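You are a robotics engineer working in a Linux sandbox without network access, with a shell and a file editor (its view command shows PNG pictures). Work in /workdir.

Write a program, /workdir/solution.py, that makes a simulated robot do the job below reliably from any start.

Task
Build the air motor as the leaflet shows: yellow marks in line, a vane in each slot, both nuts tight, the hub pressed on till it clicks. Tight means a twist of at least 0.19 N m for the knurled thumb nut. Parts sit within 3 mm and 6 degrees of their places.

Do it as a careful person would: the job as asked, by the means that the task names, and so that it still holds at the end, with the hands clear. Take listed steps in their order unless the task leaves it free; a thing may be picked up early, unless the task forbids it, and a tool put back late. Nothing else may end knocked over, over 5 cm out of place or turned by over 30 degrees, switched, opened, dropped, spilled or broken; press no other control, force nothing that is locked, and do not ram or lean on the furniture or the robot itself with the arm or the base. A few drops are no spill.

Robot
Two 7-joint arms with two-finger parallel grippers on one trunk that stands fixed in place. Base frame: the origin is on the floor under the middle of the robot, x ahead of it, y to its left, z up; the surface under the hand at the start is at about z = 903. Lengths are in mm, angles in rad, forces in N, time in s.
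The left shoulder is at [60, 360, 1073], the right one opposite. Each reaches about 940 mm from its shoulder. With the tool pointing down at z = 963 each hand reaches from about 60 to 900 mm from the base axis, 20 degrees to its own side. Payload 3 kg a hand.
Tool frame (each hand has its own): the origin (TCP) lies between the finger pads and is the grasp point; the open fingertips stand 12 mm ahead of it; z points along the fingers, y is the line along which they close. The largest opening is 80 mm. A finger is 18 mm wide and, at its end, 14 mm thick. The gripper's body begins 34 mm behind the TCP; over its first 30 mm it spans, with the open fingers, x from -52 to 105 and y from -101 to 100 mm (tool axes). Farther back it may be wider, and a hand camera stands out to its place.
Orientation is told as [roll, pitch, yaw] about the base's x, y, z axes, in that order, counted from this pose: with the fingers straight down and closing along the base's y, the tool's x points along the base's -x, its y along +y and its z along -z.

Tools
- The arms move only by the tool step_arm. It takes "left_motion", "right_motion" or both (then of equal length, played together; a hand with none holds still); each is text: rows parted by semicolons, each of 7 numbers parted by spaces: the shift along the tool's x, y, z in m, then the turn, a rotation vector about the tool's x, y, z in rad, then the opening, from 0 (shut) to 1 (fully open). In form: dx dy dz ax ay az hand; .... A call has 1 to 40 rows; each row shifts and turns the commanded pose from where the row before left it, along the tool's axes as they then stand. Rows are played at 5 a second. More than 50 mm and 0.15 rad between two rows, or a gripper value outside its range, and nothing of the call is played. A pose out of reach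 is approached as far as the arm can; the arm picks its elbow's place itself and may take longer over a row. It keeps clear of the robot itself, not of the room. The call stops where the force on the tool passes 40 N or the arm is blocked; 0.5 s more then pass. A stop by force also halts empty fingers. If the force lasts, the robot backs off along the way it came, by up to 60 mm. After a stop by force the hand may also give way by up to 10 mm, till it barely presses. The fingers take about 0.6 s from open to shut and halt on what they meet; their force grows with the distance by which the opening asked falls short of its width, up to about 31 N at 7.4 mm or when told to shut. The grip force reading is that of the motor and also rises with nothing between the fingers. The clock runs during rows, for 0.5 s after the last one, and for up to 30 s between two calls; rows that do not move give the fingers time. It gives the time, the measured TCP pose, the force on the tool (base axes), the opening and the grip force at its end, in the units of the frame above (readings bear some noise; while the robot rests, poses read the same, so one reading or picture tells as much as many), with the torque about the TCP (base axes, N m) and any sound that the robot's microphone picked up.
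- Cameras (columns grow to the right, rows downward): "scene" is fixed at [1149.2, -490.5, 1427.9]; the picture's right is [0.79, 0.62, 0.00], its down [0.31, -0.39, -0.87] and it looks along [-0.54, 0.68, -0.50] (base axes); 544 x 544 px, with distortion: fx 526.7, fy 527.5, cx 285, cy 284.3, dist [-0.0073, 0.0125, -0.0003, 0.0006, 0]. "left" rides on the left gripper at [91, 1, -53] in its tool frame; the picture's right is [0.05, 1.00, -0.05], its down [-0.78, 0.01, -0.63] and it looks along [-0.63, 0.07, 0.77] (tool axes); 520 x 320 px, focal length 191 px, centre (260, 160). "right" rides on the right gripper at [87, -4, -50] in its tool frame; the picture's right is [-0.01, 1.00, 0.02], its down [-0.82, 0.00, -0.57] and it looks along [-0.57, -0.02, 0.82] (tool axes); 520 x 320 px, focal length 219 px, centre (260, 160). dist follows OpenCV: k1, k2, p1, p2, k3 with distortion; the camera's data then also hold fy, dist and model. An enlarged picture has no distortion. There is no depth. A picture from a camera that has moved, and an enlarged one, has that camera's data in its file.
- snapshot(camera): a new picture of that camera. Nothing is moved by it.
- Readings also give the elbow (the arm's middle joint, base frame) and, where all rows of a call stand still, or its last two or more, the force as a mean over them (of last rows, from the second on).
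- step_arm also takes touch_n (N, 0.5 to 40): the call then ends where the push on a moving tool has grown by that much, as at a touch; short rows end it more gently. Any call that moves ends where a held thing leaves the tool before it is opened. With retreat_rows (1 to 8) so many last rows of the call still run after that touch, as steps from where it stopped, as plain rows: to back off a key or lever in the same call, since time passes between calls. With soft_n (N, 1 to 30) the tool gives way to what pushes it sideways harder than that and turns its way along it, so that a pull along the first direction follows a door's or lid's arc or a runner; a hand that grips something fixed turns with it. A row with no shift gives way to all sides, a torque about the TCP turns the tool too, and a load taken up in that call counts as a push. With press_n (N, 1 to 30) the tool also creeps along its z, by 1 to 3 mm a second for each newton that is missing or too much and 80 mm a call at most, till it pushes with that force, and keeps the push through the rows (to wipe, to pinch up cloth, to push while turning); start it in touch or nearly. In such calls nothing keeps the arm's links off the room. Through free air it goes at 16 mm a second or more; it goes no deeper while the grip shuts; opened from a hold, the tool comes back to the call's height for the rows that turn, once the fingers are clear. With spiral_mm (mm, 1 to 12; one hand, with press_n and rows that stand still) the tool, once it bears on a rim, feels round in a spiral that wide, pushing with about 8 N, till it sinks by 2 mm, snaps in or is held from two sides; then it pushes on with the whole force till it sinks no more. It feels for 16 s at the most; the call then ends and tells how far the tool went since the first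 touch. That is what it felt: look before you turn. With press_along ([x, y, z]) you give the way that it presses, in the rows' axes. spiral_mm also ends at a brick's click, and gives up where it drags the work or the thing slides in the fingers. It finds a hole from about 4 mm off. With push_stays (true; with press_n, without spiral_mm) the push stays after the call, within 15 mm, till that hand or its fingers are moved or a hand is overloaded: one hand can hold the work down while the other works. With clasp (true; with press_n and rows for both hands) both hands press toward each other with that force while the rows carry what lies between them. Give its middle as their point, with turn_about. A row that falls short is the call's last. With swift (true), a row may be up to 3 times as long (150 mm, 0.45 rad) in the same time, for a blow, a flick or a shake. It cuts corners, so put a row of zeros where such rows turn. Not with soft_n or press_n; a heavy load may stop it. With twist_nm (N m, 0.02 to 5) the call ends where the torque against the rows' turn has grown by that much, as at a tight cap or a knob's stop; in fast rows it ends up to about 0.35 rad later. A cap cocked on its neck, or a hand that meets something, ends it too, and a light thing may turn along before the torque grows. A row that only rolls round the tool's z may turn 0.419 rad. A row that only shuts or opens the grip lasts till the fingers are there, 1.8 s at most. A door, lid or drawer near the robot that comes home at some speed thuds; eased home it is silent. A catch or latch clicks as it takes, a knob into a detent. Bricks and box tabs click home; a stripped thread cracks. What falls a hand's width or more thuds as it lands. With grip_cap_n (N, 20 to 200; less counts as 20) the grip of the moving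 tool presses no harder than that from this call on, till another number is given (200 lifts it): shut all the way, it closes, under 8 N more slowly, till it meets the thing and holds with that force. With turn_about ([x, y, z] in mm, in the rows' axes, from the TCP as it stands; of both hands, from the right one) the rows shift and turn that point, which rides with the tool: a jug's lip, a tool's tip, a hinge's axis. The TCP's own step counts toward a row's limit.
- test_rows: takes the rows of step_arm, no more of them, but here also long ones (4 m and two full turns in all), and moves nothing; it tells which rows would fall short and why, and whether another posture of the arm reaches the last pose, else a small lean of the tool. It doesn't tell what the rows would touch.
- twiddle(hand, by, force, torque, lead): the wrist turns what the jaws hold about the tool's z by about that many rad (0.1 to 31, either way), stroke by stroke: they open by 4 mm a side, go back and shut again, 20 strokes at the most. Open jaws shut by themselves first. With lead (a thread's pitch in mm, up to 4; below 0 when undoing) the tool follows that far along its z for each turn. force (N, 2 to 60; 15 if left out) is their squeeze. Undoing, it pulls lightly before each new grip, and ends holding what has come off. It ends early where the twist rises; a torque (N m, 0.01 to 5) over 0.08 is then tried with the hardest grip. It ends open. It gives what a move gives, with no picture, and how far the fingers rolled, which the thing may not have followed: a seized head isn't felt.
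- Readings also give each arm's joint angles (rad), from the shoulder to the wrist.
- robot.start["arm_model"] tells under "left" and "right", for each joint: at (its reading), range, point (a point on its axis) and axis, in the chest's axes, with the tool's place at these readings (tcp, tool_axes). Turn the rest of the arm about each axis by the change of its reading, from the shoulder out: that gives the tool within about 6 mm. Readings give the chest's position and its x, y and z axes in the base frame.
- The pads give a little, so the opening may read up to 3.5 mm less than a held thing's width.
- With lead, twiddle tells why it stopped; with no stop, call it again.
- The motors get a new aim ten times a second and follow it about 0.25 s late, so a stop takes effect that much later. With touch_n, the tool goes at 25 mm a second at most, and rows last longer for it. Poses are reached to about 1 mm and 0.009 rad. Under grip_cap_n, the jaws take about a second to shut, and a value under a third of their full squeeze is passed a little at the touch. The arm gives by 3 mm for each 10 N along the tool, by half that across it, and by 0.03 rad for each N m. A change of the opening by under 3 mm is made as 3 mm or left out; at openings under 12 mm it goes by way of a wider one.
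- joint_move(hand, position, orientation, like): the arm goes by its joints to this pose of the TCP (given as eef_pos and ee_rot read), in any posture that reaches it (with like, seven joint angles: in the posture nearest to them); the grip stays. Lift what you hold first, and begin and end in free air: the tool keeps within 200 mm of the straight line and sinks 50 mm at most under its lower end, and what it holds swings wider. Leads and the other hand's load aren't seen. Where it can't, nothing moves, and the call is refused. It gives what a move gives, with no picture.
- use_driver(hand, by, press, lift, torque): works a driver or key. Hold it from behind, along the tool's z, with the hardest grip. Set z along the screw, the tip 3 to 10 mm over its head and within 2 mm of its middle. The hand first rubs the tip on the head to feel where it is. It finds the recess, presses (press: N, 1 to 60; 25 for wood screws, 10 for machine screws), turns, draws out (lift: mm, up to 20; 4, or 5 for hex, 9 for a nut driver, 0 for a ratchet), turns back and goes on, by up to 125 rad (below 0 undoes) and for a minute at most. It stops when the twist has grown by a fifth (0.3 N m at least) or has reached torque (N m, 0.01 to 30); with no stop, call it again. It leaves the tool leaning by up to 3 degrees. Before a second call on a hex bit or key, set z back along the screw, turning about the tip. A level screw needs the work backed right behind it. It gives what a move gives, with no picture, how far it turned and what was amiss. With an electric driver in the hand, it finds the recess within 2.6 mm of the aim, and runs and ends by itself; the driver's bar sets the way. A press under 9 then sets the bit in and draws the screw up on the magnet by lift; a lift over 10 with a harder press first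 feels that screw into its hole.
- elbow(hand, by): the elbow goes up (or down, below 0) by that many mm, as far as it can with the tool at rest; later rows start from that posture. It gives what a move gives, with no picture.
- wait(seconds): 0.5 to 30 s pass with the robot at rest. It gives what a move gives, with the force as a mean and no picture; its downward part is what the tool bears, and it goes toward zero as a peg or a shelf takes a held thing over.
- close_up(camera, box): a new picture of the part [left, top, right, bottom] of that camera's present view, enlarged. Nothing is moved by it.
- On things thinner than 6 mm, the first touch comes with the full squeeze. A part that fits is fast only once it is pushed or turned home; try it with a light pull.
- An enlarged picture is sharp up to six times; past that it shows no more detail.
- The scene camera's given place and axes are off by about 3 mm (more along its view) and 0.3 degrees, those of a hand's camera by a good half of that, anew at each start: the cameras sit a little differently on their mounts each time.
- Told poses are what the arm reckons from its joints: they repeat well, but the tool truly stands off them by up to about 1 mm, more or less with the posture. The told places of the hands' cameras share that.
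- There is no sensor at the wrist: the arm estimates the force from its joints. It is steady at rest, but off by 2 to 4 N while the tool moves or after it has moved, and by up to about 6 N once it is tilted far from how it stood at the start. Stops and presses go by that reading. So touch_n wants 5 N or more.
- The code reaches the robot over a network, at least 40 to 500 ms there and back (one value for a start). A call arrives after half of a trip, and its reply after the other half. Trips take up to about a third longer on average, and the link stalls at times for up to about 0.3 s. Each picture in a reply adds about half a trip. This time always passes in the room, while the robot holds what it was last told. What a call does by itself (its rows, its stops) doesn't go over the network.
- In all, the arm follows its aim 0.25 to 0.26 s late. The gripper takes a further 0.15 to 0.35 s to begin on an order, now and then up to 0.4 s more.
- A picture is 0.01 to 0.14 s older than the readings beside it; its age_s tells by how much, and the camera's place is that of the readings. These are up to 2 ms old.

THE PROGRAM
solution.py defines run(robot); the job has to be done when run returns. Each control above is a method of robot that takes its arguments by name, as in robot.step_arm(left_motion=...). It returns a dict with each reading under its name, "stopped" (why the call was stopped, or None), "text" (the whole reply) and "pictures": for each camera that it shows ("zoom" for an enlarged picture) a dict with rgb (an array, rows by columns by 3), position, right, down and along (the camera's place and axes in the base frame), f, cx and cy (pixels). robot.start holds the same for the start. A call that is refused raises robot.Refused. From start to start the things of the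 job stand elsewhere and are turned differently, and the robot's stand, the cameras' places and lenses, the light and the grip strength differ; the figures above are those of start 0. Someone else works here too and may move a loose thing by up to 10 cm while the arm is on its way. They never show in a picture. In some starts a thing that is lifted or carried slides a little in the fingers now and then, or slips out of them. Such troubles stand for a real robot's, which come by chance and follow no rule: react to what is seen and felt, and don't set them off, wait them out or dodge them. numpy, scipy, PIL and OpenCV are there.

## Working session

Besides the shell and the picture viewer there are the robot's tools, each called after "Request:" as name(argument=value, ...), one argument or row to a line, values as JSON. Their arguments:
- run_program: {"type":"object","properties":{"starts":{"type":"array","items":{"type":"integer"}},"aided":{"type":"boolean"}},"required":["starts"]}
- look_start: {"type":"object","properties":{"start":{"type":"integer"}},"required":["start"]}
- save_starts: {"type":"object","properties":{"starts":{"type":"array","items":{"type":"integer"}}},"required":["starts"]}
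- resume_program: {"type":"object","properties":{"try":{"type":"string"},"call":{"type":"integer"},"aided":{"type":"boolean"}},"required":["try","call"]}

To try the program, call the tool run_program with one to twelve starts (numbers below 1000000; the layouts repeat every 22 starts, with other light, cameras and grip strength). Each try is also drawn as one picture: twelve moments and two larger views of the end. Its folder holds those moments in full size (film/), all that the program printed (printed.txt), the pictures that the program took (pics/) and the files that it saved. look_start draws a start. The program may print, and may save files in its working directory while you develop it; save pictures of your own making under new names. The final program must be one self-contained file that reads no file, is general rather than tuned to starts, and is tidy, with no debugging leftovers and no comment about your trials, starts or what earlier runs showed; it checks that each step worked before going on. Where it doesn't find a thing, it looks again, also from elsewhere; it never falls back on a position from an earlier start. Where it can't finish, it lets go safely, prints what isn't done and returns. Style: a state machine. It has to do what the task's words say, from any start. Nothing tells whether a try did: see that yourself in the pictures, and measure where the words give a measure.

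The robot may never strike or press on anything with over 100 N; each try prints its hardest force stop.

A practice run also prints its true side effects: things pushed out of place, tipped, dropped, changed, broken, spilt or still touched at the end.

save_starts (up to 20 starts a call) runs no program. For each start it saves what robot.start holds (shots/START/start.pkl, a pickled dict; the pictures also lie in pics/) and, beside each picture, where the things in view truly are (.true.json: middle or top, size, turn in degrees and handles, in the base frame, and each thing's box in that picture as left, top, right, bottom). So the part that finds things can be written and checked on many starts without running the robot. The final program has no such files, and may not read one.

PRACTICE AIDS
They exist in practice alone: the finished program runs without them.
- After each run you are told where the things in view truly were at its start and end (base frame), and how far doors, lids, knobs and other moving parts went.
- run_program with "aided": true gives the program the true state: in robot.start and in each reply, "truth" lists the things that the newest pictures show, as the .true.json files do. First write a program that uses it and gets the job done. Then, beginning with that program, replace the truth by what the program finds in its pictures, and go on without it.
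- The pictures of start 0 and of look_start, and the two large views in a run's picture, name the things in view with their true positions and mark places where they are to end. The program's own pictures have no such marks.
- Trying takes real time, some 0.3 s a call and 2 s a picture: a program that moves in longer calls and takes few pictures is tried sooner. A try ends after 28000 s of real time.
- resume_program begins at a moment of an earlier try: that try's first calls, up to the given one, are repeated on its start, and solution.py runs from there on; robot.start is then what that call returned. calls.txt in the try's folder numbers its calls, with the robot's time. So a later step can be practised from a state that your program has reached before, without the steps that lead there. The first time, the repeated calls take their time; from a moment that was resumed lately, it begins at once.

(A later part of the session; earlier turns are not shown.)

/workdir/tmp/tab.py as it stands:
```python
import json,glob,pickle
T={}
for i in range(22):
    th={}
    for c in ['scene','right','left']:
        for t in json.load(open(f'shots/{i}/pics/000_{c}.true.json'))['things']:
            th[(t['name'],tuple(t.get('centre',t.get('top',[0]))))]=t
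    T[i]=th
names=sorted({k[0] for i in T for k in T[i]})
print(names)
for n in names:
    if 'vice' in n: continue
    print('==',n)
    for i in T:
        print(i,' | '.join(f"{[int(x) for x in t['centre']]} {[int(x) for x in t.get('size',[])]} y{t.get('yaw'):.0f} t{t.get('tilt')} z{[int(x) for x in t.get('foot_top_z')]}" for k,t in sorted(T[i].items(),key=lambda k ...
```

```bash
cd /workdir; ls -R runs/003_start11; cat runs/003_start11/calls.txt; sed "s/'truth': \[.*\]}\]//" runs/003_start11/printed.txt | cut -c1-1700 | sed -n '1p;3p;8,10p'
```

```text
runs/003_start11:
calls.txt
film
film.png
pics
printed.txt
solution.py

runs/003_start11/film:
00_0s.png
01_0s.png
02_0s.png
03_0s.png
04_0s.png
05_0s.png
06_3s.png
07_3s.png
08_3s.png
09_3s.png
10_3s.png
11_3s.png

runs/003_start11/pics:
000_left.json
000_left.png
000_right.json
000_right.png
000_scene.json
000_scene.png
001_zoom.json
001_zoom.png
002_zoom.json
002_zoom.png
003_zoom.json
003_zoom.png
004_zoom.json
004_zoom.png
005_zoom.json
005_zoom.png
006_zoom.json
006_zoom.png
1 0.1 s close_up
2 0.5 s close_up
3 0.8 s close_up
4 1.1 s close_up
5 1.4 s close_up
6 1.8 s close_up
7 2.8 s step_arm
8 3.0 s test_rows
['Refused', 'start']
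{'stopped': None, 'text': '3.88 times; it has an f, cx and cy of its own', '3.88 times; it has an f, cx and cy of its own': '', , 'pictures': {'zoom': {'position': array([-253.7, 1213.2, 1610.5]), 'right': array([-0.7427, -0.6696,  0.    ]), 'down': array([-0.2854,  0.3165, -0.9046]), 'along': array([ 0.6058, -0.6719, -0.4262]), 'f': 2849.0, 'cx': 1105.5, 'cy': 307.0, 'age_s': 0.064, 'rgb': (544, 544, 3)}}}
{'stopped': None, 'text': '1.73 times; it has an f, cx and cy of its own', '1.73 times; it has an f, cx and cy of its own': '', , 'pictures': {'zoom': {'position': array([ 573.9, -209. , 1250.5]), 'right': array([-0.061 ,  0.9981,  0.0113]), 'down': array([0.839 , 0.0451, 0.5423]), 'along': array([ 0.5408,  0.0425, -0.8401]), 'f': 362.3, 'cx': 104.0, 'cy': 246.7, 'age_s': 0.095, 'rgb': (320, 520, 3)}}}
{'stopped': None, 'text': "time_s: 2.8\nleft_eef_pos: [598.8, 332.4, 1266.1]\nleft_ee_rot: [0.0, 0.0, 0.0]\nleft_contact_force: [-0.2, -1.0, 0.0]\nleft_ft_torque: [0.18, 0.05, -0.04]\nleft_gripper_width: 80.0\nleft_grip_force: 0.0\nleft_joint angles: [0.059, -0.051, -0.007, 1.627, 0.0, 1.566, 0.051]\nleft_elbow: [127.0, 357.1, 1393.1]\nright_eef_pos: [650.9, -208.4, 1198.9]\nright_ee_rot: [0.002, 0.002, -0.001]\nright_contact_force: [0.7, 0.3, -0.7]\nright_ft_torque: [-0.23, 0.0, 0.05]\nright_gripper_width: 80.0\nright_grip_force: 0.1\nright_joint angles: [0.168, 0.157, 0.093, 1.539, -0.014, 1.445, 0.262]\nright_elbow: [188.2, -331.1, 1372.1]\nright joints allow a turn about the tool's z of: [1.745, -3.84]\nchest position: [-0.0, 0.2, 1073.0]\nchest axes: [[1.0, 0.0, -0.0002], [0.0, 1.0, 0.0], [0.0002, 0.0, 1.0]]", 'time_s': 2.8, 'left_eef_pos': [598.8, 332.4, 1266.1], 'left_ee_rot': [0.0, 0.0, 0.0], 'left_contact_force': [-0.2, -1.0, 0.0], 'left_ft_torque': [0.18, 0.05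, -0.04], 'left_gripper_width': 80.0, 'left_grip_force': 0.0, 'left_joint angles': [0.059, -0.051, -0.007, 1.627, 0.0, 1.566, 0.051], 'left_elbow': [127.0, 357.1, 1393.1], 'right_eef_pos': [650.9, -208.4, 1198.9], 'right_ee_rot': [0.002, 0.002, -0.001], 'right_contact_force': [0.7, 0.3, -0.7], 'right_ft_torque': [-0.23, 0.0, 0.05], 'right_gripper_width': 80.0, 'right_grip_force': 0.1, 'right_joint angles': [0.168, 0.157, 0.093, 1.539, -0.014, 1.445, 0.262], 'right_elbow': [188.2, -331.1, 1372.1], "right joints allow a turn about the tool's z of": [1.745, -3.84], 'chest position': [-0.0, 0.2, 1073.0], 'chest axes': [[1.0, 0.0, -0.0002], [0.0, 1.0, 0.0], [0.0002, 0.0, 1.0]], , 'pictures': {}}
{'stopped': None, 'text': 'right hand would fall short: row 1 (row 1: the arm is stretched; short by 380.0 mm and 0.0 rad; no clear posture reaches the last pose from here)', 'right hand would fall short': 'row 1 (row 1: the arm is stretched; short by 380.0 mm and 0.0 rad; no clear posture reaches the last pose from here)', , 'pictures': {}}
```

```bash
cd /workdir; cat > tmp/mont.py <<'E'
import sys,cv2,numpy as np
def mont(files,out,cols=3,scale=1.0,label=True):
    ims=[cv2.imread(f) if isinstance(f,str) else f for f in files]
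    if scale!=1: ims=[cv2.resize(i,None,fx=scale,fy=scale,interpolation=cv2.INTER_CUBIC if scale>1 else cv2.INTER_AREA) for i in ims]
    h=max(i.shape[0] for i in ims);w=max(i.shape[1] for i in ims)
    rows=(len(ims)+cols-1)//cols
    M=np.zeros((rows*h,cols*w,3),np.uint8)
    for k,i in enumerate(ims):
        i=i.copy()
        if label and isinstance(files[k],str):
            t=files[k].split('/')[-1][:-4]
            cv2.putText(i,t,(3,14),0,0.45,(0,0,0),3);cv2.putText(i,t,(3,14),0,0.45,(0,255,255),1)
        M[k//cols*h:k//cols*h+i.shape[0],k%cols*w:k%cols*w+i.shape[1]]=i
    cv2.imwrite(out,M)
if __name__=='__main__':
    mont(sys.argv[4:],sys.argv[1],int(sys.argv[2]),float(sys.argv[3]))
E
python3 tmp/mont.py tmp/a.png 3 1 runs/003_start11/pics/00[1-6]_zoom.png
```

```text
(no output)
```

View /workdir/tmp/a.png

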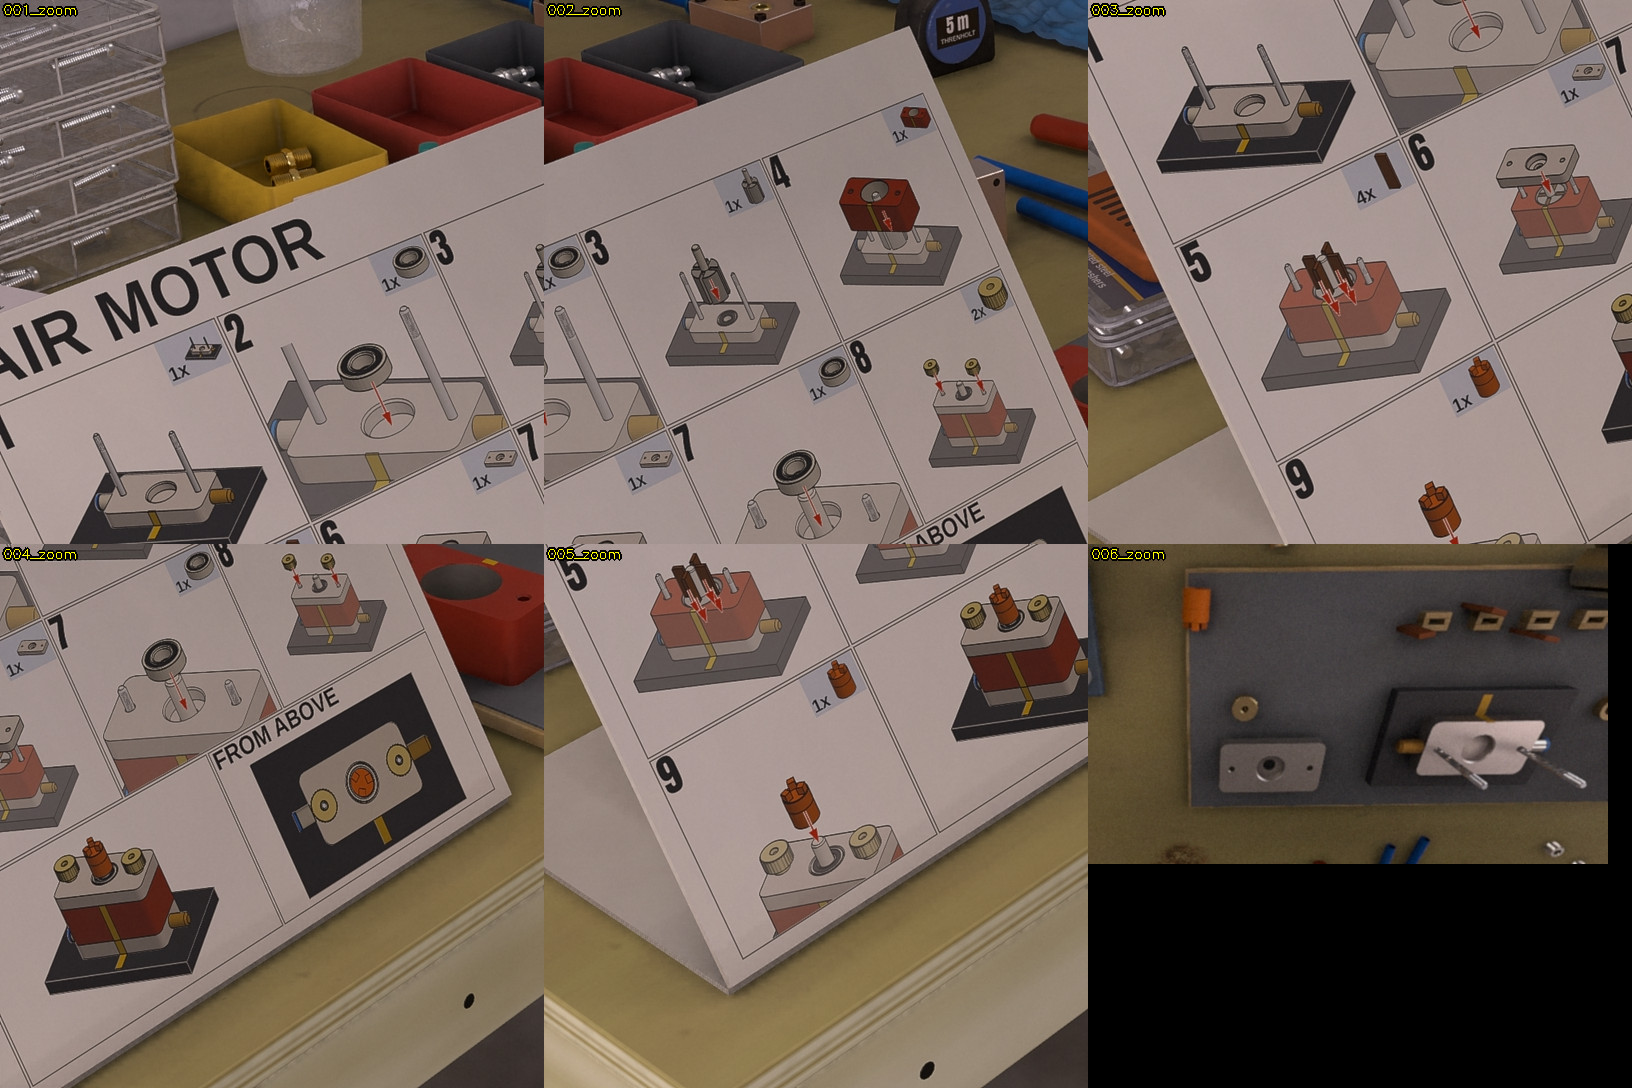

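Request:
save_starts(
  starts=[22,23,27,44,49,1000,1001,1002],
)

```text
shots/22: start.pkl, pics/000_scene.true.json, pics/000_right.true.json, pics/000_left.true.json
shots/23: start.pkl, pics/000_scene.true.json, pics/000_right.true.json, pics/000_left.true.json
shots/27: start.pkl, pics/000_scene.true.json, pics/000_right.true.json, pics/000_left.true.json
shots/44: start.pkl, pics/000_scene.true.json, pics/000_right.true.json, pics/000_left.true.json
shots/49: start.pkl, pics/000_scene.true.json, pics/000_right.true.json, pics/000_left.true.json
shots/1000: start.pkl, pics/000_scene.true.json, pics/000_right.true.json, pics/000_left.true.json
shots/1001: start.pkl, pics/000_scene.true.json, pics/000_right.true.json, pics/000_left.true.json
shots/1002: start.pkl, pics/000_scene.true.json, pics/000_right.true.json, pics/000_left.true.json
```

```bash
cd /workdir; sed -i 's/for i in range(22):/import sys\nfor i in map(int,sys.argv[1:]):/' tmp/tab.py; python3 tmp/tab.py 0 22 44 1 23 5 27 49 10 1000 | grep -v '^[0-9]* $' | cut -c1-200; pip list 2>/dev/null; free -g; which gcc g++ cc
```

```text
['air motor base', 'ball bearing', 'knurled thumb nut', 'motor end plate', 'motor kit board', 'motor leaflet', 'orange drive hub', 'pipe plug', 'red motor cylinder', 'rotor vane', 'slotted rotor', 'vi
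== air motor base
0 [706, 28, 960] [158, 97, 92] y-91 t0 z[914, 1006]
22 [706, 28, 960] [158, 97, 92] y-91 t0 z[914, 1006]
44 [706, 28, 960] [158, 97, 92] y-91 t0 z[914, 1006]
23 [709, -235, 952] [162, 99, 94] y-101 t0 z[905, 999]
5 [754, -288, 957] [162, 99, 94] y-101 t0 z[910, 1004]
1000 [717, -114, 951] [163, 100, 95] y-89 t0 z[903, 998]
== ball bearing
0 [606, 150, 924] [26, 26, 7] y-91 t0 z[921, 928] | [607, 215, 924] [26, 26, 7] y-91 t0 z[921, 928]
22 [606, 150, 924] [26, 26, 7] y-91 t0 z[921, 928] | [607, 215, 924] [26, 26, 7] y-91 t0 z[921, 928]
44 [606, 150, 924] [26, 26, 7] y-91 t0 z[921, 928] | [607, 215, 924] [26, 26, 7] y-91 t0 z[921, 928]
1 [630, -93, 915] [27, 27, 8] y-101 t0 z[911, 919] | [643, -27, 915] [27, 27, 8] y-101 t0 z[911, 919]
23 [630, -93, 915] [27, 27, 8] y-101 t0 z[911, 919] | [643, -27, 915] [27, 27, 8] y-101 t0 z[911, 919]
5 [675, -146, 920] [27, 27, 8] y-101 t0 z[916, 924] | [688, -80, 920] [27, 27, 8] y-101 t0 z[916, 924]
27 [675, -146, 920] [27, 27, 8] y-101 t0 z[916, 924] | [688, -80, 920] [27, 27, 8] y-101 t0 z[916, 924]
49 [675, -146, 920] [27, 27, 8] y-101 t0 z[916, 924] | [688, -80, 920] [27, 27, 8] y-101 t0 z[916, 924]
10 [608, 8, 914] [27, 27, 8] y-89 t0 z[910, 917] | [606, 76, 914] [27, 27, 8] y-168 t0 z[910, 917]
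1000 [608, 8, 914] [27, 27, 8] y-89 t0 z[910, 917] | [606, 76, 914] [27, 27, 8] y-168 t0 z[910, 917]
== knurled thumb nut
0 [553, -21, 911] [22, 22, 15] y-24 t0 z[903, 918] | [572, 78, 922] [22, 22, 15] y76 t0 z[914, 929]
22 [553, -21, 911] [22, 22, 15] y-24 t0 z[903, 918] | [572, 77, 922] [22, 22, 15] y76 t0 z[914, 929]
44 [553, -21, 911] [22, 22, 15] y-24 t0 z[903, 918] | [572, 77, 922] [22, 22, 15] y76 t0 z[914, 929]
1 [588, -444, 912] [22, 22, 15] y-173 t0 z[905, 920] | [544, -408, 912] [22, 22, 15] y-28 t0 z[905, 920]
23 [588, -444, 912] [22, 22, 15] y-173 t0 z[905, 920] | [544, -408, 912] [22, 22, 15] y-28 t0 z[905, 920]
5 [710, -563, 908] [22, 22, 15] y-153 t48 z[893, 923] | [595, -485, 917] [22, 22, 15] y-149 t0 z[910, 925]
27 [710, -563, 908] [22, 22, 15] y-153 t48 z[893, 923] | [595, -485, 917] [22, 22, 15] y-149 t0 z[910, 925]
49 [710, -563, 908] [22, 22, 15] y-153 t48 z[893, 923] | [595, -485, 917] [22, 22, 15] y-149 t0 z[910, 925]
10 [719, -364, 911] [22, 22, 15] y-13 t0 z[903, 918] | [651, -258, 911] [22, 22, 15] y-156 t0 z[903, 918]
1000 [719, -364, 911] [22, 22, 15] y-13 t0 z[903, 918] | [651, -258, 911] [22, 22, 15] y-156 t0 z[903, 918]
== motor end plate
0 [737, -138, 926] [97, 52, 12] y-37 t7 z[914, 937]
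22 [737, -138, 926] [97, 52, 12] y-37 t7 z[914, 937]
44 [737, -138, 926] [97, 52, 12] y-37 t7 z[914, 937]
1 [697, -422, 918] [99, 53, 12] y-101 t0 z[912, 925]
23 [697, -422, 918] [99, 53, 12] y-101 t0 z[912, 925]
5 [751, -481, 920] [99, 53, 12] y19 t6 z[909, 931]
27 [751, -481, 920] [99, 53, 12] y19 t6 z[909, 931]
49 [751, -481, 920] [99, 53, 12] y19 t6 z[909, 931]
10 [745, -301, 917] [100, 54, 13] y-61 t0 z[911, 923]
1000 [745, -301, 917] [100, 54, 13] y-61 t0 z[911, 923]
== motor kit board
0 [678, 29, 914] [520, 223, 21] y-91 t0 z[903, 924]
22 [678, 28, 914] [520, 223, 21] y-91 t0 z[903, 924]
44 [678, 28, 914] [520, 223, 21] y-91 t0 z[903, 924]
23 [681, -229, 904] [534, 229, 22] y-101 t0 z[893, 915]
5 [726, -282, 909] [534, 229, 22] y-101 t0 z[898, 920]
1000 [688, -115, 903] [538, 231, 22] y-89 t0 z[891, 914]
== motor leaflet
44 [672, 584, 1036] [420, 193, 265] y-96 t0 z[903, 1168]
1 [777, 297, 1026] [420, 193, 265] y-101 t0 z[893, 1158]
27 [792, 251, 1031] [420, 193, 265] y-101 t0 z[898, 1164]
49 [792, 251, 1031] [420, 193, 265] y-101 t0 z[898, 1164]
10 [643, 421, 1024] [420, 193, 265] y-90 t0 z[891, 1157]
1000 [643, 421, 1024] [420, 193, 265] y-90 t0 z[891, 1157]
== orange drive hub
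0 [747, 181, 924] [20, 20, 28] y39 t90 z[914, 935]
22 [747, 180, 924] [20, 20, 28] y39 t90 z[914, 935]
44 [747, 180, 924] [20, 20, 28] y39 t90 z[914, 935]
1 [743, -119, 915] [21, 21, 29] y-143 t90 z[905, 925]
23 [743, -119, 915] [21, 21, 29] y-143 t90 z[905, 925]
5 [576, -308, 909] [21, 21, 29] y176 t90 z[896, 921]
27 [576, -308, 909] [21, 21, 29] y176 t90 z[896, 921]
49 [576, -308, 909] [21, 21, 29] y176 t90 z[896, 921]
10 [843, -265, 902] [21, 21, 29] y-118 t90 z[891, 913]
1000 [843, -265, 902] [21, 21, 29] y-118 t90 z[891, 913]
== pipe plug
44 [827, 305, 909] [16, 16, 11] y-115 t0 z[903, 914]
1 [882, 51, 899] [16, 16, 11] y-43 t0 z[893, 904]
10 [841, 110, 897] [16, 16, 11] y-21 t0 z[891, 902] | [851, 159, 897] [16, 16, 11] y-64 t0 z[891, 902]
== red motor cylinder
0 [705, 268, 933] [97, 52, 37] y13 t0 z[914, 951]
22 [705, 268, 933] [97, 52, 37] y13 t0 z[914, 951]
44 [705, 268, 933] [97, 52, 37] y13 t0 z[914, 951]
1 [793, -8, 924] [99, 53, 38] y24 t0 z[905, 943]
23 [793, -8, 924] [99, 53, 38] y24 t0 z[905, 943]
5 [901, -58, 925] [99, 53, 38] y-81 t19 z[898, 951]
27 [901, -58, 925] [99, 53, 38] y-81 t19 z[898, 951]
49 [901, -58, 925] [99, 53, 38] y-81 t19 z[898, 951]
10 [733, 110, 922] [100, 54, 38] y-86 t0 z[903, 941]
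1000 [733, 110, 922] [100, 54, 38] y-86 t0 z[903, 941]
== rotor vane
0 [612, -16, 932] [12, 4, 36] y84 t0 z[914, 950] | [618, 29, 932] [12, 4, 36] y104 t0 z[914, 950] | [597, 68, 932] [12, 4, 36] y82 t0 z[914, 950] | [597, 108, 932] [12, 4, 36] y106 t0 z[914, 950]
22 [612, -17, 932] [12, 4, 36] y84 t0 z[914, 950] | [618, 29, 932] [12, 4, 36] y104 t0 z[914, 950] | [597, 68, 932] [12, 4, 36] y82 t0 z[914, 950] | [597, 108, 932] [12, 4, 36] y106 t0 z[914, 950]
44 [612, -17, 932] [12, 4, 36] y84 t0 z[914, 950] | [618, 29, 932] [12, 4, 36] y104 t0 z[914, 950] | [597, 68, 932] [12, 4, 36] y82 t0 z[914, 950] | [597, 108, 932] [12, 4, 36] y106 t0 z[914, 950]
1 [571, -293, 923] [12, 4, 37] y92 t0 z[905, 942] | [602, -236, 923] [12, 4, 37] y79 t0 z[905, 942] | [595, -181, 923] [12, 4, 37] y72 t0 z[905, 942] | [594, -153, 923] [12, 4, 37] y79 t0 z[905, 942]
23 [571, -293, 923] [12, 4, 37] y92 t0 z[905, 942] | [602, -236, 923] [12, 4, 37] y79 t0 z[905, 942] | [595, -181, 923] [12, 4, 37] y72 t0 z[905, 942] | [594, -153, 923] [12, 4, 37] y79 t0 z[905, 942]
5 [651, -329, 928] [12, 4, 37] y88 t0 z[910, 947] | [634, -314, 928] [12, 4, 37] y74 t0 z[910, 947] | [636, -241, 928] [12, 4, 37] y83 t0 z[910, 947] | [647, -200, 928] [12, 4, 37] y91 t0 z[910, 947]
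27 [651, -329, 928] [12, 4, 37] y88 t0 z[910, 947] | [634, -314, 928] [12, 4, 37] y74 t0 z[910, 947] | [636, -241, 928] [12, 4, 37] y83 t0 z[910, 947] | [647, -200, 928] [12, 4, 37] y91 t0 z[910, 947]
49 [651, -329, 928] [12, 4, 37] y88 t0 z[910, 947] | [634, -314, 928] [12, 4, 37] y74 t0 z[910, 947] | [636, -241, 928] [12, 4, 37] y83 t0 z[910, 947] | [647, -200, 928] [12, 4, 37] y91 t0 z[910, 947]
10 [599, -195, 922] [12, 4, 38] y88 t0 z[903, 941] | [585, -145, 922] [12, 4, 38] y81 t0 z[903, 941] | [600, -76, 922] [12, 4, 38] y-92 t0 z[903, 941] | [585, -55, 922] [12, 4, 38] y83 t0 z[903, 941]
1000 [599, -195, 922] [12, 4, 38] y88 t0 z[903, 941] | [585, -145, 922] [12, 4, 38] y81 t0 z[903, 941] | [600, -76, 922] [12, 4, 38] y-92 t0 z[903, 941] | [585, -55, 922] [12, 4, 38] y83 t0 z[903, 941
== slotted rotor
0 [853, 79, 922] [37, 37, 73] y138 t90 z[903, 940]
22 [853, 79, 922] [37, 37, 73] y138 t90 z[903, 940]
44 [853, 79, 922] [37, 37, 73] y138 t90 z[903, 940]
1 [804, -77, 942] [38, 38, 75] y20 t0 z[905, 980]
23 [804, -77, 942] [38, 38, 75] y20 t0 z[905, 980]
5 [594, -405, 947] [38, 38, 75] y-32 t0 z[910, 985]
27 [594, -405, 947] [38, 38, 75] y-32 t0 z[910, 985]
49 [594, -405, 947] [38, 38, 75] y-32 t0 z[910, 985]
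10 [611, 143, 941] [38, 38, 76] y73 t0 z[903, 979]
1000 [611, 143, 941] [38, 38, 76] y73 t0 z[903, 979]
               total        used        free      shared  buff/cache   available
Mem:               3           0           3           0           0           3
Swap:              0           0           0which: no gcc in (/usr/local/sbin:/usr/local/bin:/usr/sbin:/usr/bin:/sbin:/bin)
which: no g++ in (/usr/local/sbin:/usr/local/bin:/usr/sbin:/usr/bin:/sbin:/bin)
which: no cc in (/usr/local/sbin:/usr/local/bin:/usr/sbin:/usr/bin:/sbin:/bin)
```

```bash
cd /workdir; mkdir -p dev; cat > dev/xlib.py <<'E'
import numpy as np, pickle, os, time
from scipy.spatial.transform import Rotation as Rot
np.set_printoptions(precision=2,suppress=True,linewidth=200)
DOWN=np.diag([-1.,1,-1])
def Rz(a): return Rot.from_rotvec([0,0,a]).as_matrix()
def Ry(a): return Rot.from_rotvec([0,a,0]).as_matrix()
def Rx(a): return Rot.from_rotvec([a,0,0]).as_matrix()
class X:
    def __init__(s,robot):
        s.r=robot; s.last=robot.start; s.open={'left':1.,'right':1.}; s.cam={}; s.log=[]
        for h in ('left','right'):
            p,M=s.pose(h); c=robot.start['pictures'].get(h) or robot.snapshot(camera=h)['pictures'][h]
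            s.cam[h]=dict(p=M.T@(c['position']-p),R=M.T@np.array([c['right'],c['down'],c['along']]).T,f=c['f'])
    def pose(s,h):
        return np.array(s.last[h+'_eef_pos']),Rot.from_euler('xyz',s.last[h+'_ee_rot']).as_matrix()@DOWN
    def rows(s,h,way,step=40,turn=.14):
        p,M=s.pose(h); rows=[]
        for q,N in way:
            rv=Rot.from_matrix(M.T@N).as_rotvec(); d=np.array(q)-p
            n=max(1,int(np.ceil(max(np.linalg.norm(d)/step,np.linalg.norm(rv)/turn))))
            for i in range(n):
                rows.append([*(M.T@d/n/1000),*(rv/n),s.open[h]]); M=M@Rot.from_rotvec(rv/n).as_matrix()
            p=np.array(q,float)
        return rows
    def play(s,h,rows,**k):
        for i in range(0,len(rows),40):
            s.last=s.r.step_arm(**{h+'_motion':';'.join(' '.join(f'{v:.6f}' for v in r) for r in rows[i:i+40])},**k)
            if s.last['stopped']: print('STOP',s.last['stopped']); break
        return s.last
    def go(s,h,q,N,step=40,**k):
        s.play(h,s.rows(h,[(q,N)],step),**k)
        p,M=s.pose(h); print('go',h,np.array(q),'err',p-q,Rot.from_matrix(N.T@M).as_rotvec()*1000,'F',s.last[h+'_contact_force'],'q',s.last[h+'_joint angles'],'t',s.last['time_s'])
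    def grip(s,h,w,**k):
        s.open[h]=w/80; s.play(h,[[0]*6+[w/80]],**k); print('grip',h,w,s.last[h+'_gripper_width'],s.last[h+'_grip_force'],s.last[h+'_contact_force'])
    def campose(s,h):
        p,M=s.pose(h); return p+M@s.cam[h]['p'],M@s.cam[h]['R']
    def zoom(s,h,pt,size,tag=''):
        c,R=s.campose(h); v=R.T@(np.array(pt)-c); f=s.cam[h]['f']
        u=np.array([260+f*v[0]/v[2],160+f*v[1]/v[2]]); hh=np.clip(f*size/v[2]/2,160/6,160); half=np.array([hh*520/320,hh])
        u=np.clip(u,half,np.array([520,320])-half)
        r=s.r.close_up(camera=h,box=[float(x) for x in (*(u-half),*(u+half))])
        s.log.append(dict(tag=tag,hand=h,pic=r['pictures']['zoom'],pose=s.pose(h),truth=r.get('truth')))
        return r['pictures']['zoom']
    def snap(s,h,tag=''):
        r=s.r.snapshot(camera=h)
        s.log.append(dict(tag=tag,hand=h,pic=r['pictures'][h],pose=s.pose(h) if h!='scene' else None,truth=r.get('truth')))
        return r
    def view(s,h,pt,dist,yaw=0,lean=0,pitch=0):
        N=Rz(yaw)@Ry(pitch)@DOWN
        c=np.array(pt)+dist*(Rz(yaw)@np.array([-np.sin(lean),0,np.cos(lean)]))
        s.go(h,c-N@s.cam[h]['p'],N)
    def save(s): pickle.dump(s.log,open('log.pkl','wb'))
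E
cat > solution.py <<'E'
import sys,os
print(os.getcwd(),os.listdir('.'),os.path.exists('/workdir/dev'))
sys.path.insert(0,'/workdir/dev')
from xlib import *
def run(robot):
    x=X(robot)
    T=robot.start['truth']
    get=lambda n:[np.array(t['centre']) for t in T if n in t['name']]
    x.go('left',[400,400,1250],DOWN)
    h='right'
    x.zoom(h,x.pose(h)[0],60,'fingers')
    for n,k,size in [('motor base',0,90),('bearing',0,40),('slotted',0,70),('cylinder',0,100),('vane',3,50),('end plate',0,90),('nut',0,36),('hub',0,40)]:
        p=get(n)[k]
        if n=='motor base': p[2]-=10
        x.view(h,p,190,0,0.25)
        x.zoom(h,p,size,n)
        x.view(h,p,200,0,0.9,-0.5)
        x.zoom(h,p,size,n)
    x.save()
E
```

```text
(no output)
```

Request:
run_program(
  starts=[0],
  aided=true,
)

```text
start 0: the program ran to its end; ended at 35 s after 34 calls; force stops 0; side effects: none; picture: runs/005_start0/film.png
truly, at the start (base frame, mm): ball bearing middle [606.0, 150.0, 924.0], turned -91.0 degrees; ball bearing middle [607.0, 215.0, 924.0], turned -91.0 degrees; slotted rotor middle [853.0, 79.0, 922.0], turned 138.0 degrees; red motor cylinder middle [705.0, 268.0, 933.0], turned 13.0 degrees; rotor vane middle [597.0, 108.0, 932.0], turned 106.0 degrees; rotor vane middle [597.0, 68.0, 932.0], turned 82.0 degrees; rotor vane middle [618.0, 29.0, 932.0], turned 104.0 degrees; rotor vane middle [612.0, -16.0, 932.0], turned 84.0 degrees; motor end plate middle [737.0, -138.0, 926.0], turned -37.0 degrees; knurled thumb nut middle [572.0, 78.0, 922.0], turned 76.0 degrees; knurled thumb nut middle [553.0, -21.0, 911.0], turned -24.0 degrees; orange drive hub middle [747.0, 181.0, 924.0], turned 39.0 degrees; vice jaw middle [537.0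, -409.0, 972.0], slid to 0.0 (shut 0.0, open 80.0); air motor base middle [706.0, 28.0, 960.0], turned -91.0 degrees; vice screw bar middle [462.0, -408.0, 949.0], turned to 0.0 degrees (shut 0.0, open 200.0); motor kit board middle [678.0, 29.0, 914.0], turned -91.0 degrees
truly, at the end (base frame, mm): ball bearing middle [606.0, 150.0, 924.0], turned -91.0 degrees; ball bearing middle [607.0, 215.0, 924.0], turned -91.0 degrees; slotted rotor middle [853.0, 79.0, 922.0], turned 138.0 degrees; red motor cylinder middle [705.0, 268.0, 933.0], turned 13.0 degrees; rotor vane middle [597.0, 108.0, 932.0], turned 106.0 degrees; rotor vane middle [597.0, 68.0, 932.0], turned 82.0 degrees; rotor vane middle [618.0, 29.0, 932.0], turned 104.0 degrees; rotor vane middle [612.0, -16.0, 932.0], turned 84.0 degrees; motor end plate middle [737.0, -138.0, 926.0], turned -37.0 degrees; knurled thumb nut middle [572.0, 78.0, 922.0], turned 76.0 degrees; knurled thumb nut middle [553.0, -21.0, 911.0], turned -24.0 degrees; orange drive hub middle [747.0, 181.0, 924.0], turned 39.0 degrees; air motor base middle [706.0, 28.0, 960.0], turned -91.0 degrees; motor kit board middle [678.0, 29.0, 914.0], turned -91.0 degrees; pipe plug middle [827.0, 306.0, 909.0], turned -115.0 degrees; thread locker cap middle [922.0, 316.0, 996.0], turned -113.0 degrees
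truly, parts that move: vice jaw slides from 0 (shut) to 80 (open) mm: 0 at the start, 0 to 0 on the way, 0 at the end; vice screw bar turns from 0 (shut) to 200 (open) degrees: 0 at the start, 0 to 0 on the way, 0 at the end
 1.6
go right [ 746.69   31.8  1083.19] err [-14.89 -16.7   12.41] [ 0.  0. -2.] F [-0.2, -0.6, 0.4] q [0.476, 1.007, 0.119, 0.438, -0.101, 1.7, 0.527] t 4.1
go right [ 650.7   31.8 1071.7] err [-1.1  0.6  1. ] [ 1.04 -1.   -1.75] F [-1.1, -0.6, 2.5] q [0.611, 0.309, 0.017, 1.782, -0.468, 0.688, 0.935] t 6.1
go right [ 646.69  153.8  1057.19] err [ 1.01 -0.1  -1.39] [2. 0. 0.] F [-1.1, 0.1, 0.7] q [0.667, 0.988, 0.152, 0.583, -0.127, 1.578, 0.749] t 8.1
go right [ 550.7  153.8 1045.7] err [ 0.7 -0.6  0.6] [-3.56  0.99  2.64] F [-0.7, -1.6, 0.0] q [0.846, 0.372, 0.023, 1.731, -0.555, 0.777, 1.218] t 9.8
go right [ 893.69   82.8  1055.19] err [-159.19   32.3    -4.49] [   0.8  -230.      6.97] F [0.5, -2.4, 2.0] q [0.627, 1.108, 0.079, 0.426, -0.211, 1.426, 0.672] t 11.9
go right [ 797.7   82.8 1043.7] err [-0.   0.3 -0.7] [-3.36 -1.   -6.14] F [0.5, -0.7, 2.8] q [0.606, 0.935, -0.042, 0.853, -0.288, 0.946, 0.702] t 14.0
go right [ 745.69  271.8  1066.19] err [  46.11 -170.6   -21.09] [  -1.97 -449.     -0.45] F [0.5, -0.4, 2.0] q [0.623, 1.147, -0.042, 0.449, -0.23, 1.182, 0.66] t 15.7
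go right [ 649.7  271.8 1054.7] err [ 28.  -36.5  -1.8] [-4.9  10.01 -3.5 ] F [-0.1, -1.9, 1.9] q [0.855, 1.14, -0.063, 0.442, -0.314, 1.234, 0.888] t 17.5
go right [ 652.69  -12.2  1065.19] err [0.41 0.1  0.51] [ 0.01 -4.    4.  ] F [-0.1, 0.0, 1.3] q [0.475, 0.443, 0.07, 1.471, -0.033, 1.227, 0.553] t 20.8
go right [ 556.7  -12.2 1053.7] err [-1.2 -0.7  0.5] [-0.39  1.   -4.39] F [-1.3, -1.1, 2.0] q [0.613, 0.04, 0.031, 2.189, -0.56, 0.572, 1.065] t 22.4
go right [ 777.69 -134.2  1059.19] err [ 0.51  0.6  -0.69] [-5.    3.    0.01] F [0.6, 0.9, 0.9] q [0.302, 0.733, 0.005, 1.016, 0.002, 1.395, 0.304] t 24.6
go right [ 681.7 -134.2 1047.7] err [ 0.3  0.  -0.9] [ 3.55 -8.01 -2.61] F [1.3, -1.0, 1.7] q [0.456, 0.187, -0.103, 2.056, -0.367, 0.449, 0.653] t 26.2
go right [ 612.69   81.8  1055.19] err [ 0.41 -1.    1.61] [-3.02  8.99  5.01] F [-0.7, -1.1, 1.1] q [0.593, 0.527, 0.103, 1.363, -0.047, 1.258, 0.702] t 28.9
go right [ 516.7   81.8 1043.7] err [-0.1  0.5 -0.5] [-1.37 -6.01 -6.13] F [0.1, -1.8, 2.7] q [0.805, 0.157, 0.019, 2.049, -0.611, 0.668, 1.251] t 30.6
go right [ 787.69  184.8  1057.19] err [-94.99 -37.    -5.49] [   1.82 -176.     -1.82] F [1.2, -0.9, 0.1] q [0.67, 0.986, 0.086, 0.632, -0.19, 1.396, 0.733] t 33.5
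go right [ 691.7  184.8 1045.7] err [-0.3 -0.2  0.2] [-2.61  2.99  4.4 ] F [-0.8, -3.5, 2.9] q [0.787, 0.82, -0.028, 1.028, -0.391, 0.96, 0.948] t 34.8
```

```bash
cd /workdir; head -3 runs/005_start0/printed.txt; ls runs/005_start0; f=(runs/005_start0/pics/*zoom.png); python3 tmp/mont.py tmp/a.png 3 1.2 ${f[@]:0:9};python3 tmp/mont.py tmp/b.png 3 1.2 ${f[@]:9:9}
```

```text
/workdir/runs/005_start0 ['.link', 'solution.py', 'printed.txt', 'pics'] True
go left [ 400  400 1250] err [-0.8  0.3 -0.2] [ 0. -2.  0.] F [0.8, -0.6, 1.6] q [0.0, -0.668, -0.08, 2.232, -0.051, 1.576, -0.063] t 1.6
go right [ 746.69   31.8  1083.19] err [-14.89 -16.7   12.41] [ 0.  0. -2.] F [-0.2, -0.6, 0.4] q [0.476, 1.007, 0.119, 0.438, -0.101, 1.7, 0.527] t 4.1
calls.txt
film
film.png
log.pkl
pics
printed.txt
solution.py
```

View /workdir/tmp/a.png

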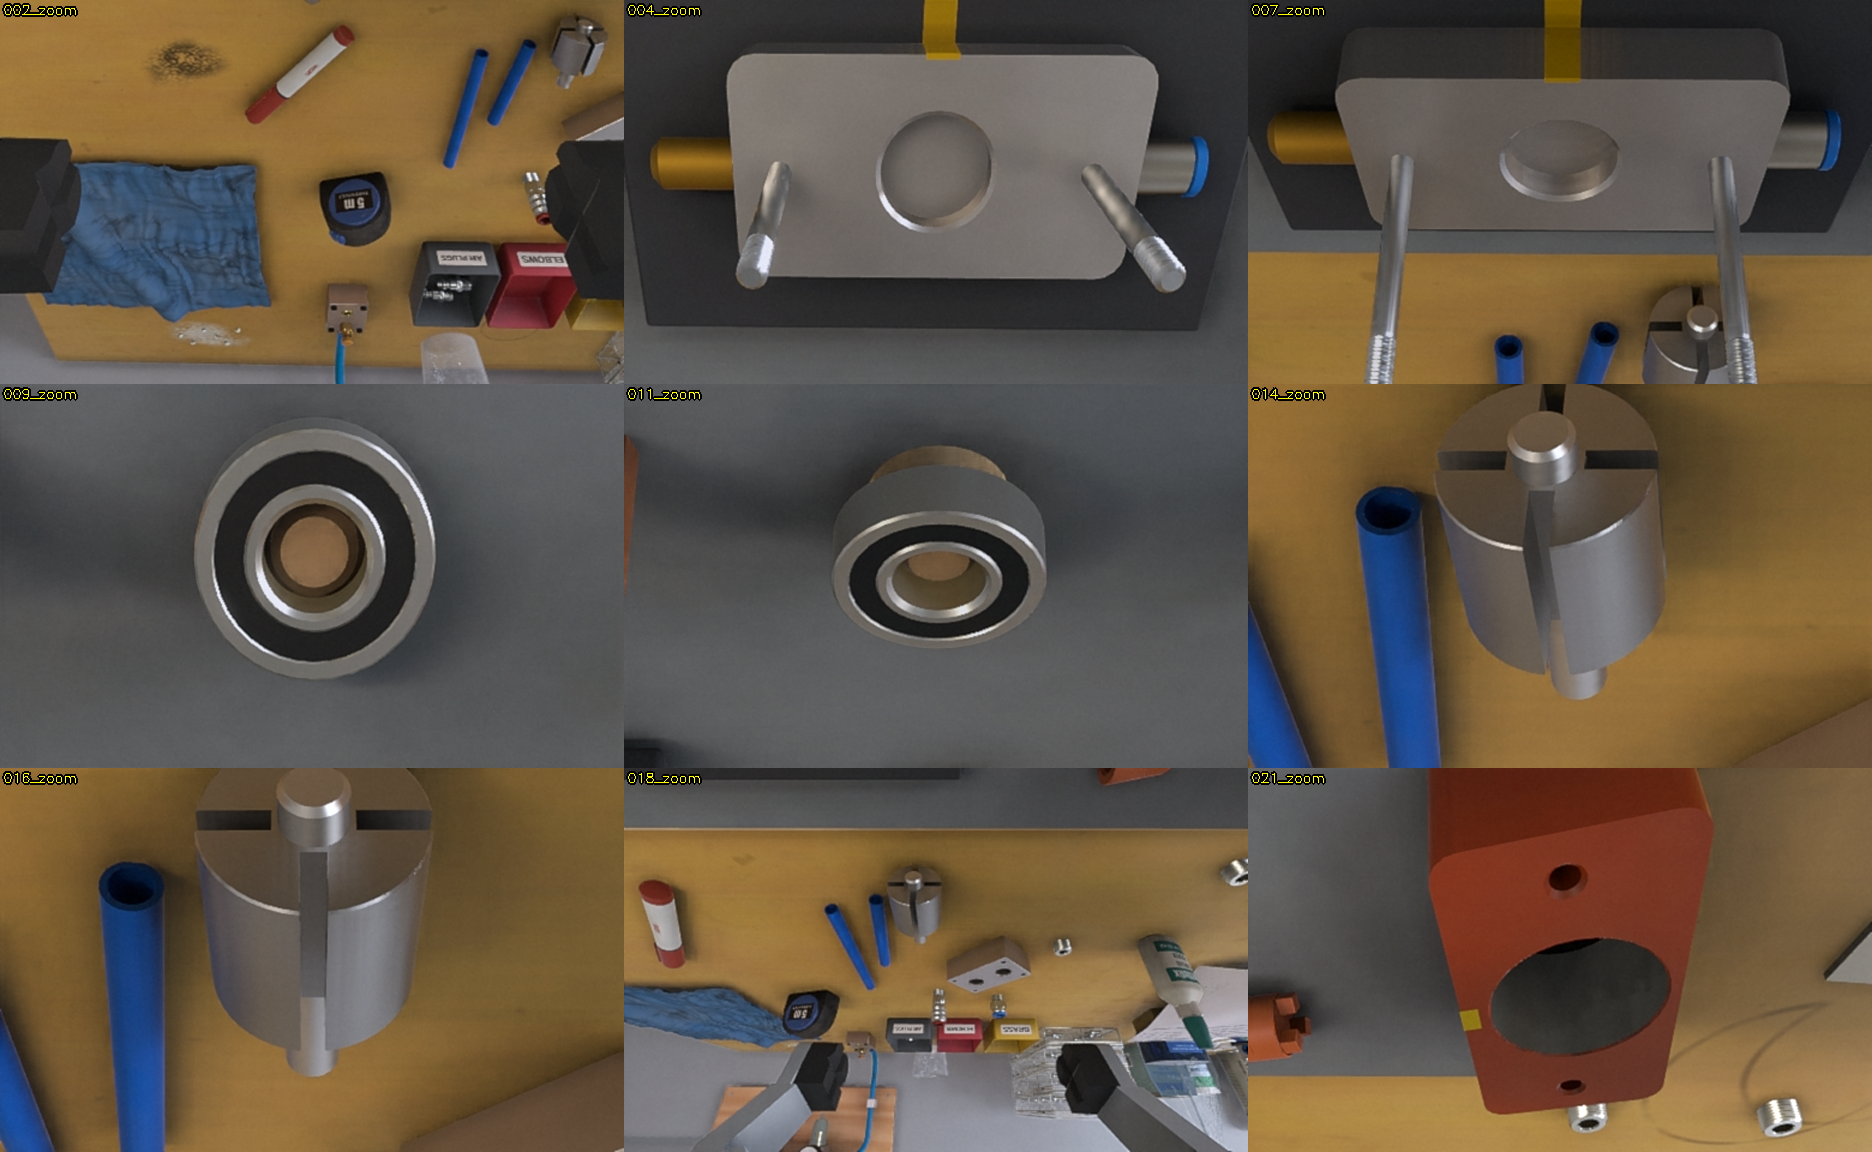

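View /workdir/tmp/b.png

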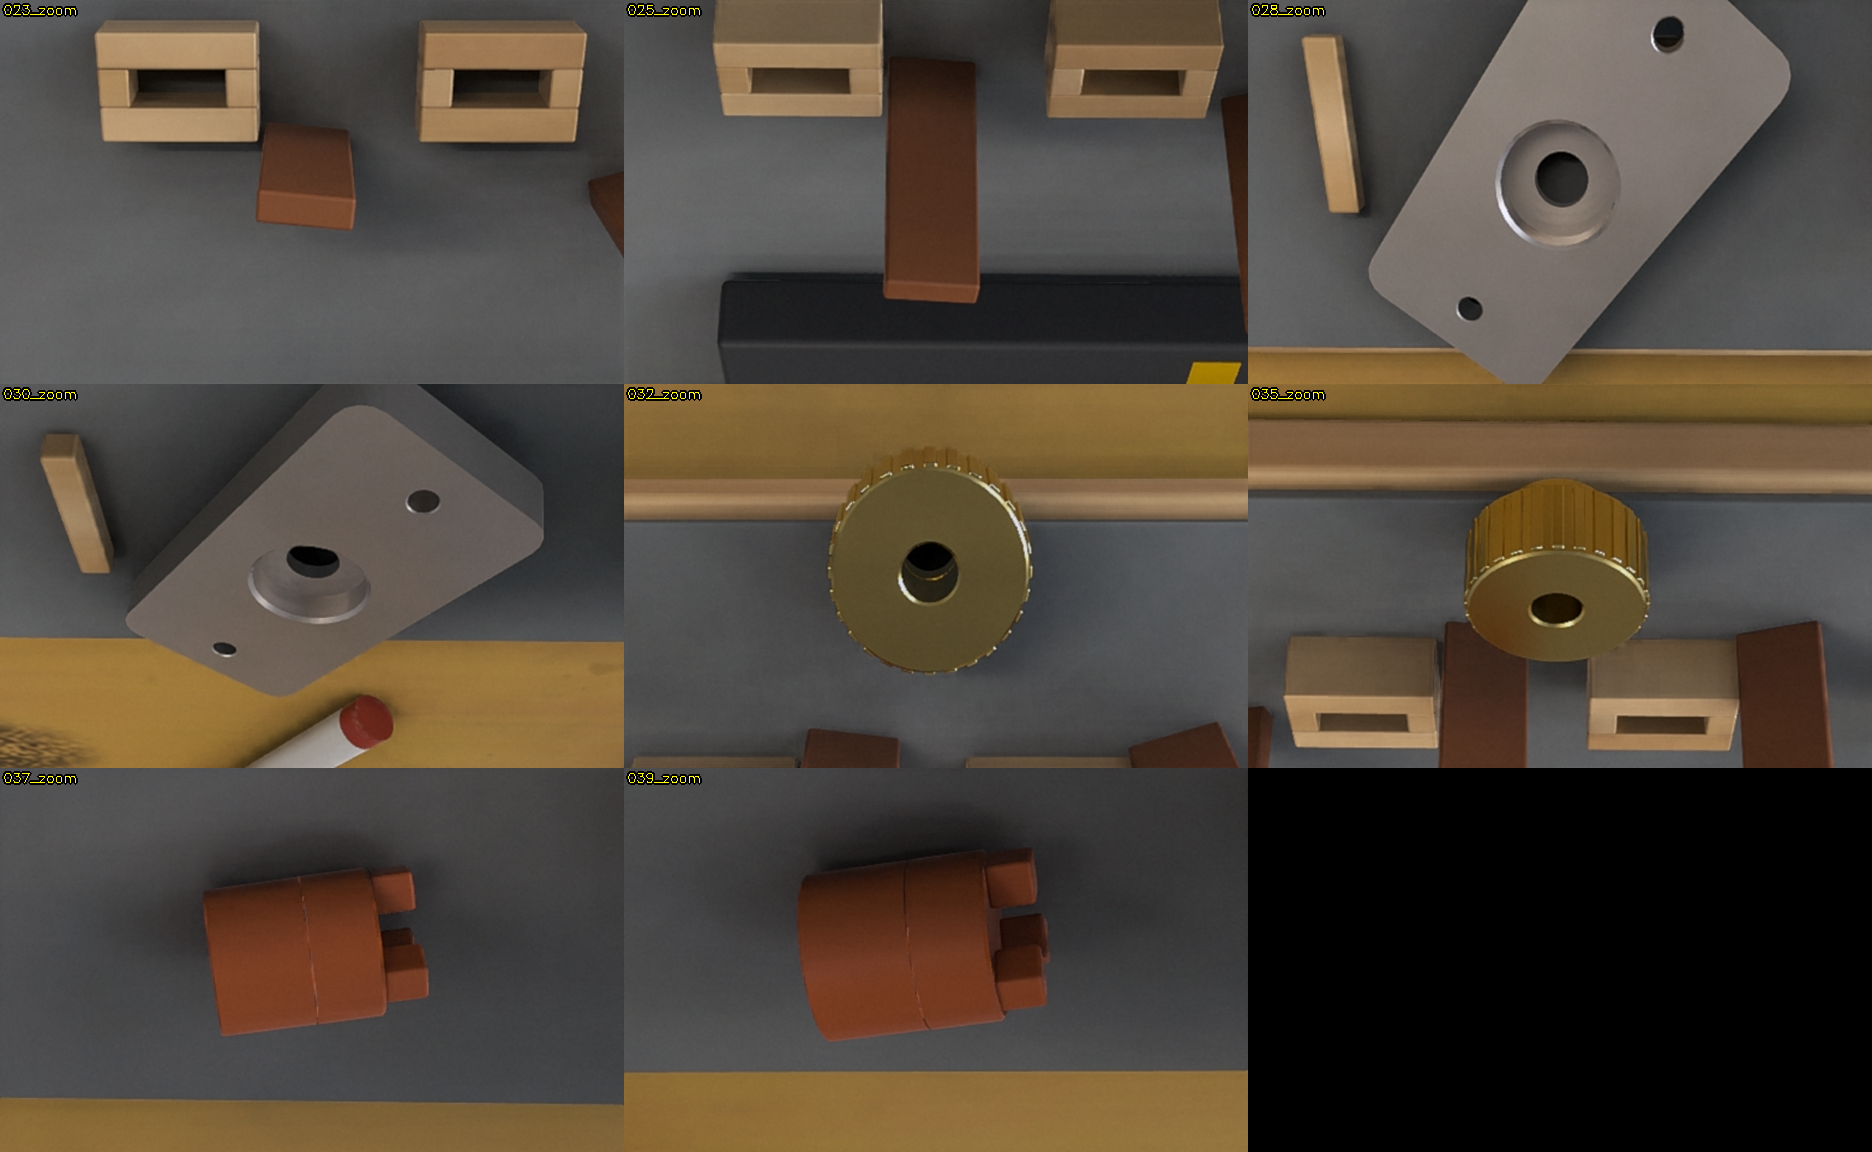

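```bash
cd /workdir; cat > solution.py <<'E'
import sys,os
sys.path.insert(0,'/workdir/dev')
from xlib import *
def run(robot):
    t0=time.time()
    x=X(robot)
    h='right'
    P=np.array([600,-100,1100.])
    x.go(h,P,DOWN)
    for i in range(4): x.go(h,P,DOWN)
    for i in range(3):
        x.play(h,[[0]*6+[1]]); print('zero',x.last[h+'_eef_pos'],x.last[h+'_ee_rot'],x.last[h+'_contact_force'],x.last[h+'_ft_torque'])
    for d in [.2,.2,.2,.2,.2,-.2,-.2,-.2,-.2,-.2,.5,.5,-.5,-.5,1,-1,2,-2]:
        x.play(h,[[0,d/1000,0,0,0,0,1]]); print('dy',d,x.last[h+'_eef_pos'],x.last[h+'_ee_rot'],x.last[h+'_contact_force'],x.last[h+'_ft_torque'])
    for d in [2,2,2,5,5,5,10,10,-10,-10]:
        x.play(h,[[0,0,d/1000,0,0,0,1]]); print('dz',d,x.last[h+'_eef_pos'],x.last[h+'_ee_rot'],x.last[h+'_contact_force'],x.last[h+'_ft_torque'])
    print('real',time.time()-t0)
    P=np.array([550,-60,1100.])
    x.go(h,P,DOWN)
    x.grip(h,30)
    # left camera looks level at the right gripper
    N=Rz(-np.pi/2)@Ry(-1.0)@DOWN
    c=P+[0,330,20]
    x.go('left',c-N@x.cam['left']['p'],N)
    for yaw in (0,np.pi/2,np.pi/4):
        x.go(h,P,Rz(yaw)@DOWN)
        x.zoom('left',P+[0,0,15],80,f'fing{yaw:.1f}')
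        x.zoom('left',P+[0,0,60],220,f'hand{yaw:.1f}')
    x.go(h,P,DOWN)
    for w in (30,0,80):
        x.grip(h,w)
        for sy in ((0,) if w<50 else (-40,40)):
            x.zoom(h,P+[0,sy,0],36,f'own{w}')
    x.snap('scene')
    print('real',time.time()-t0)
    x.save()
E
```

```text
(no output)
```

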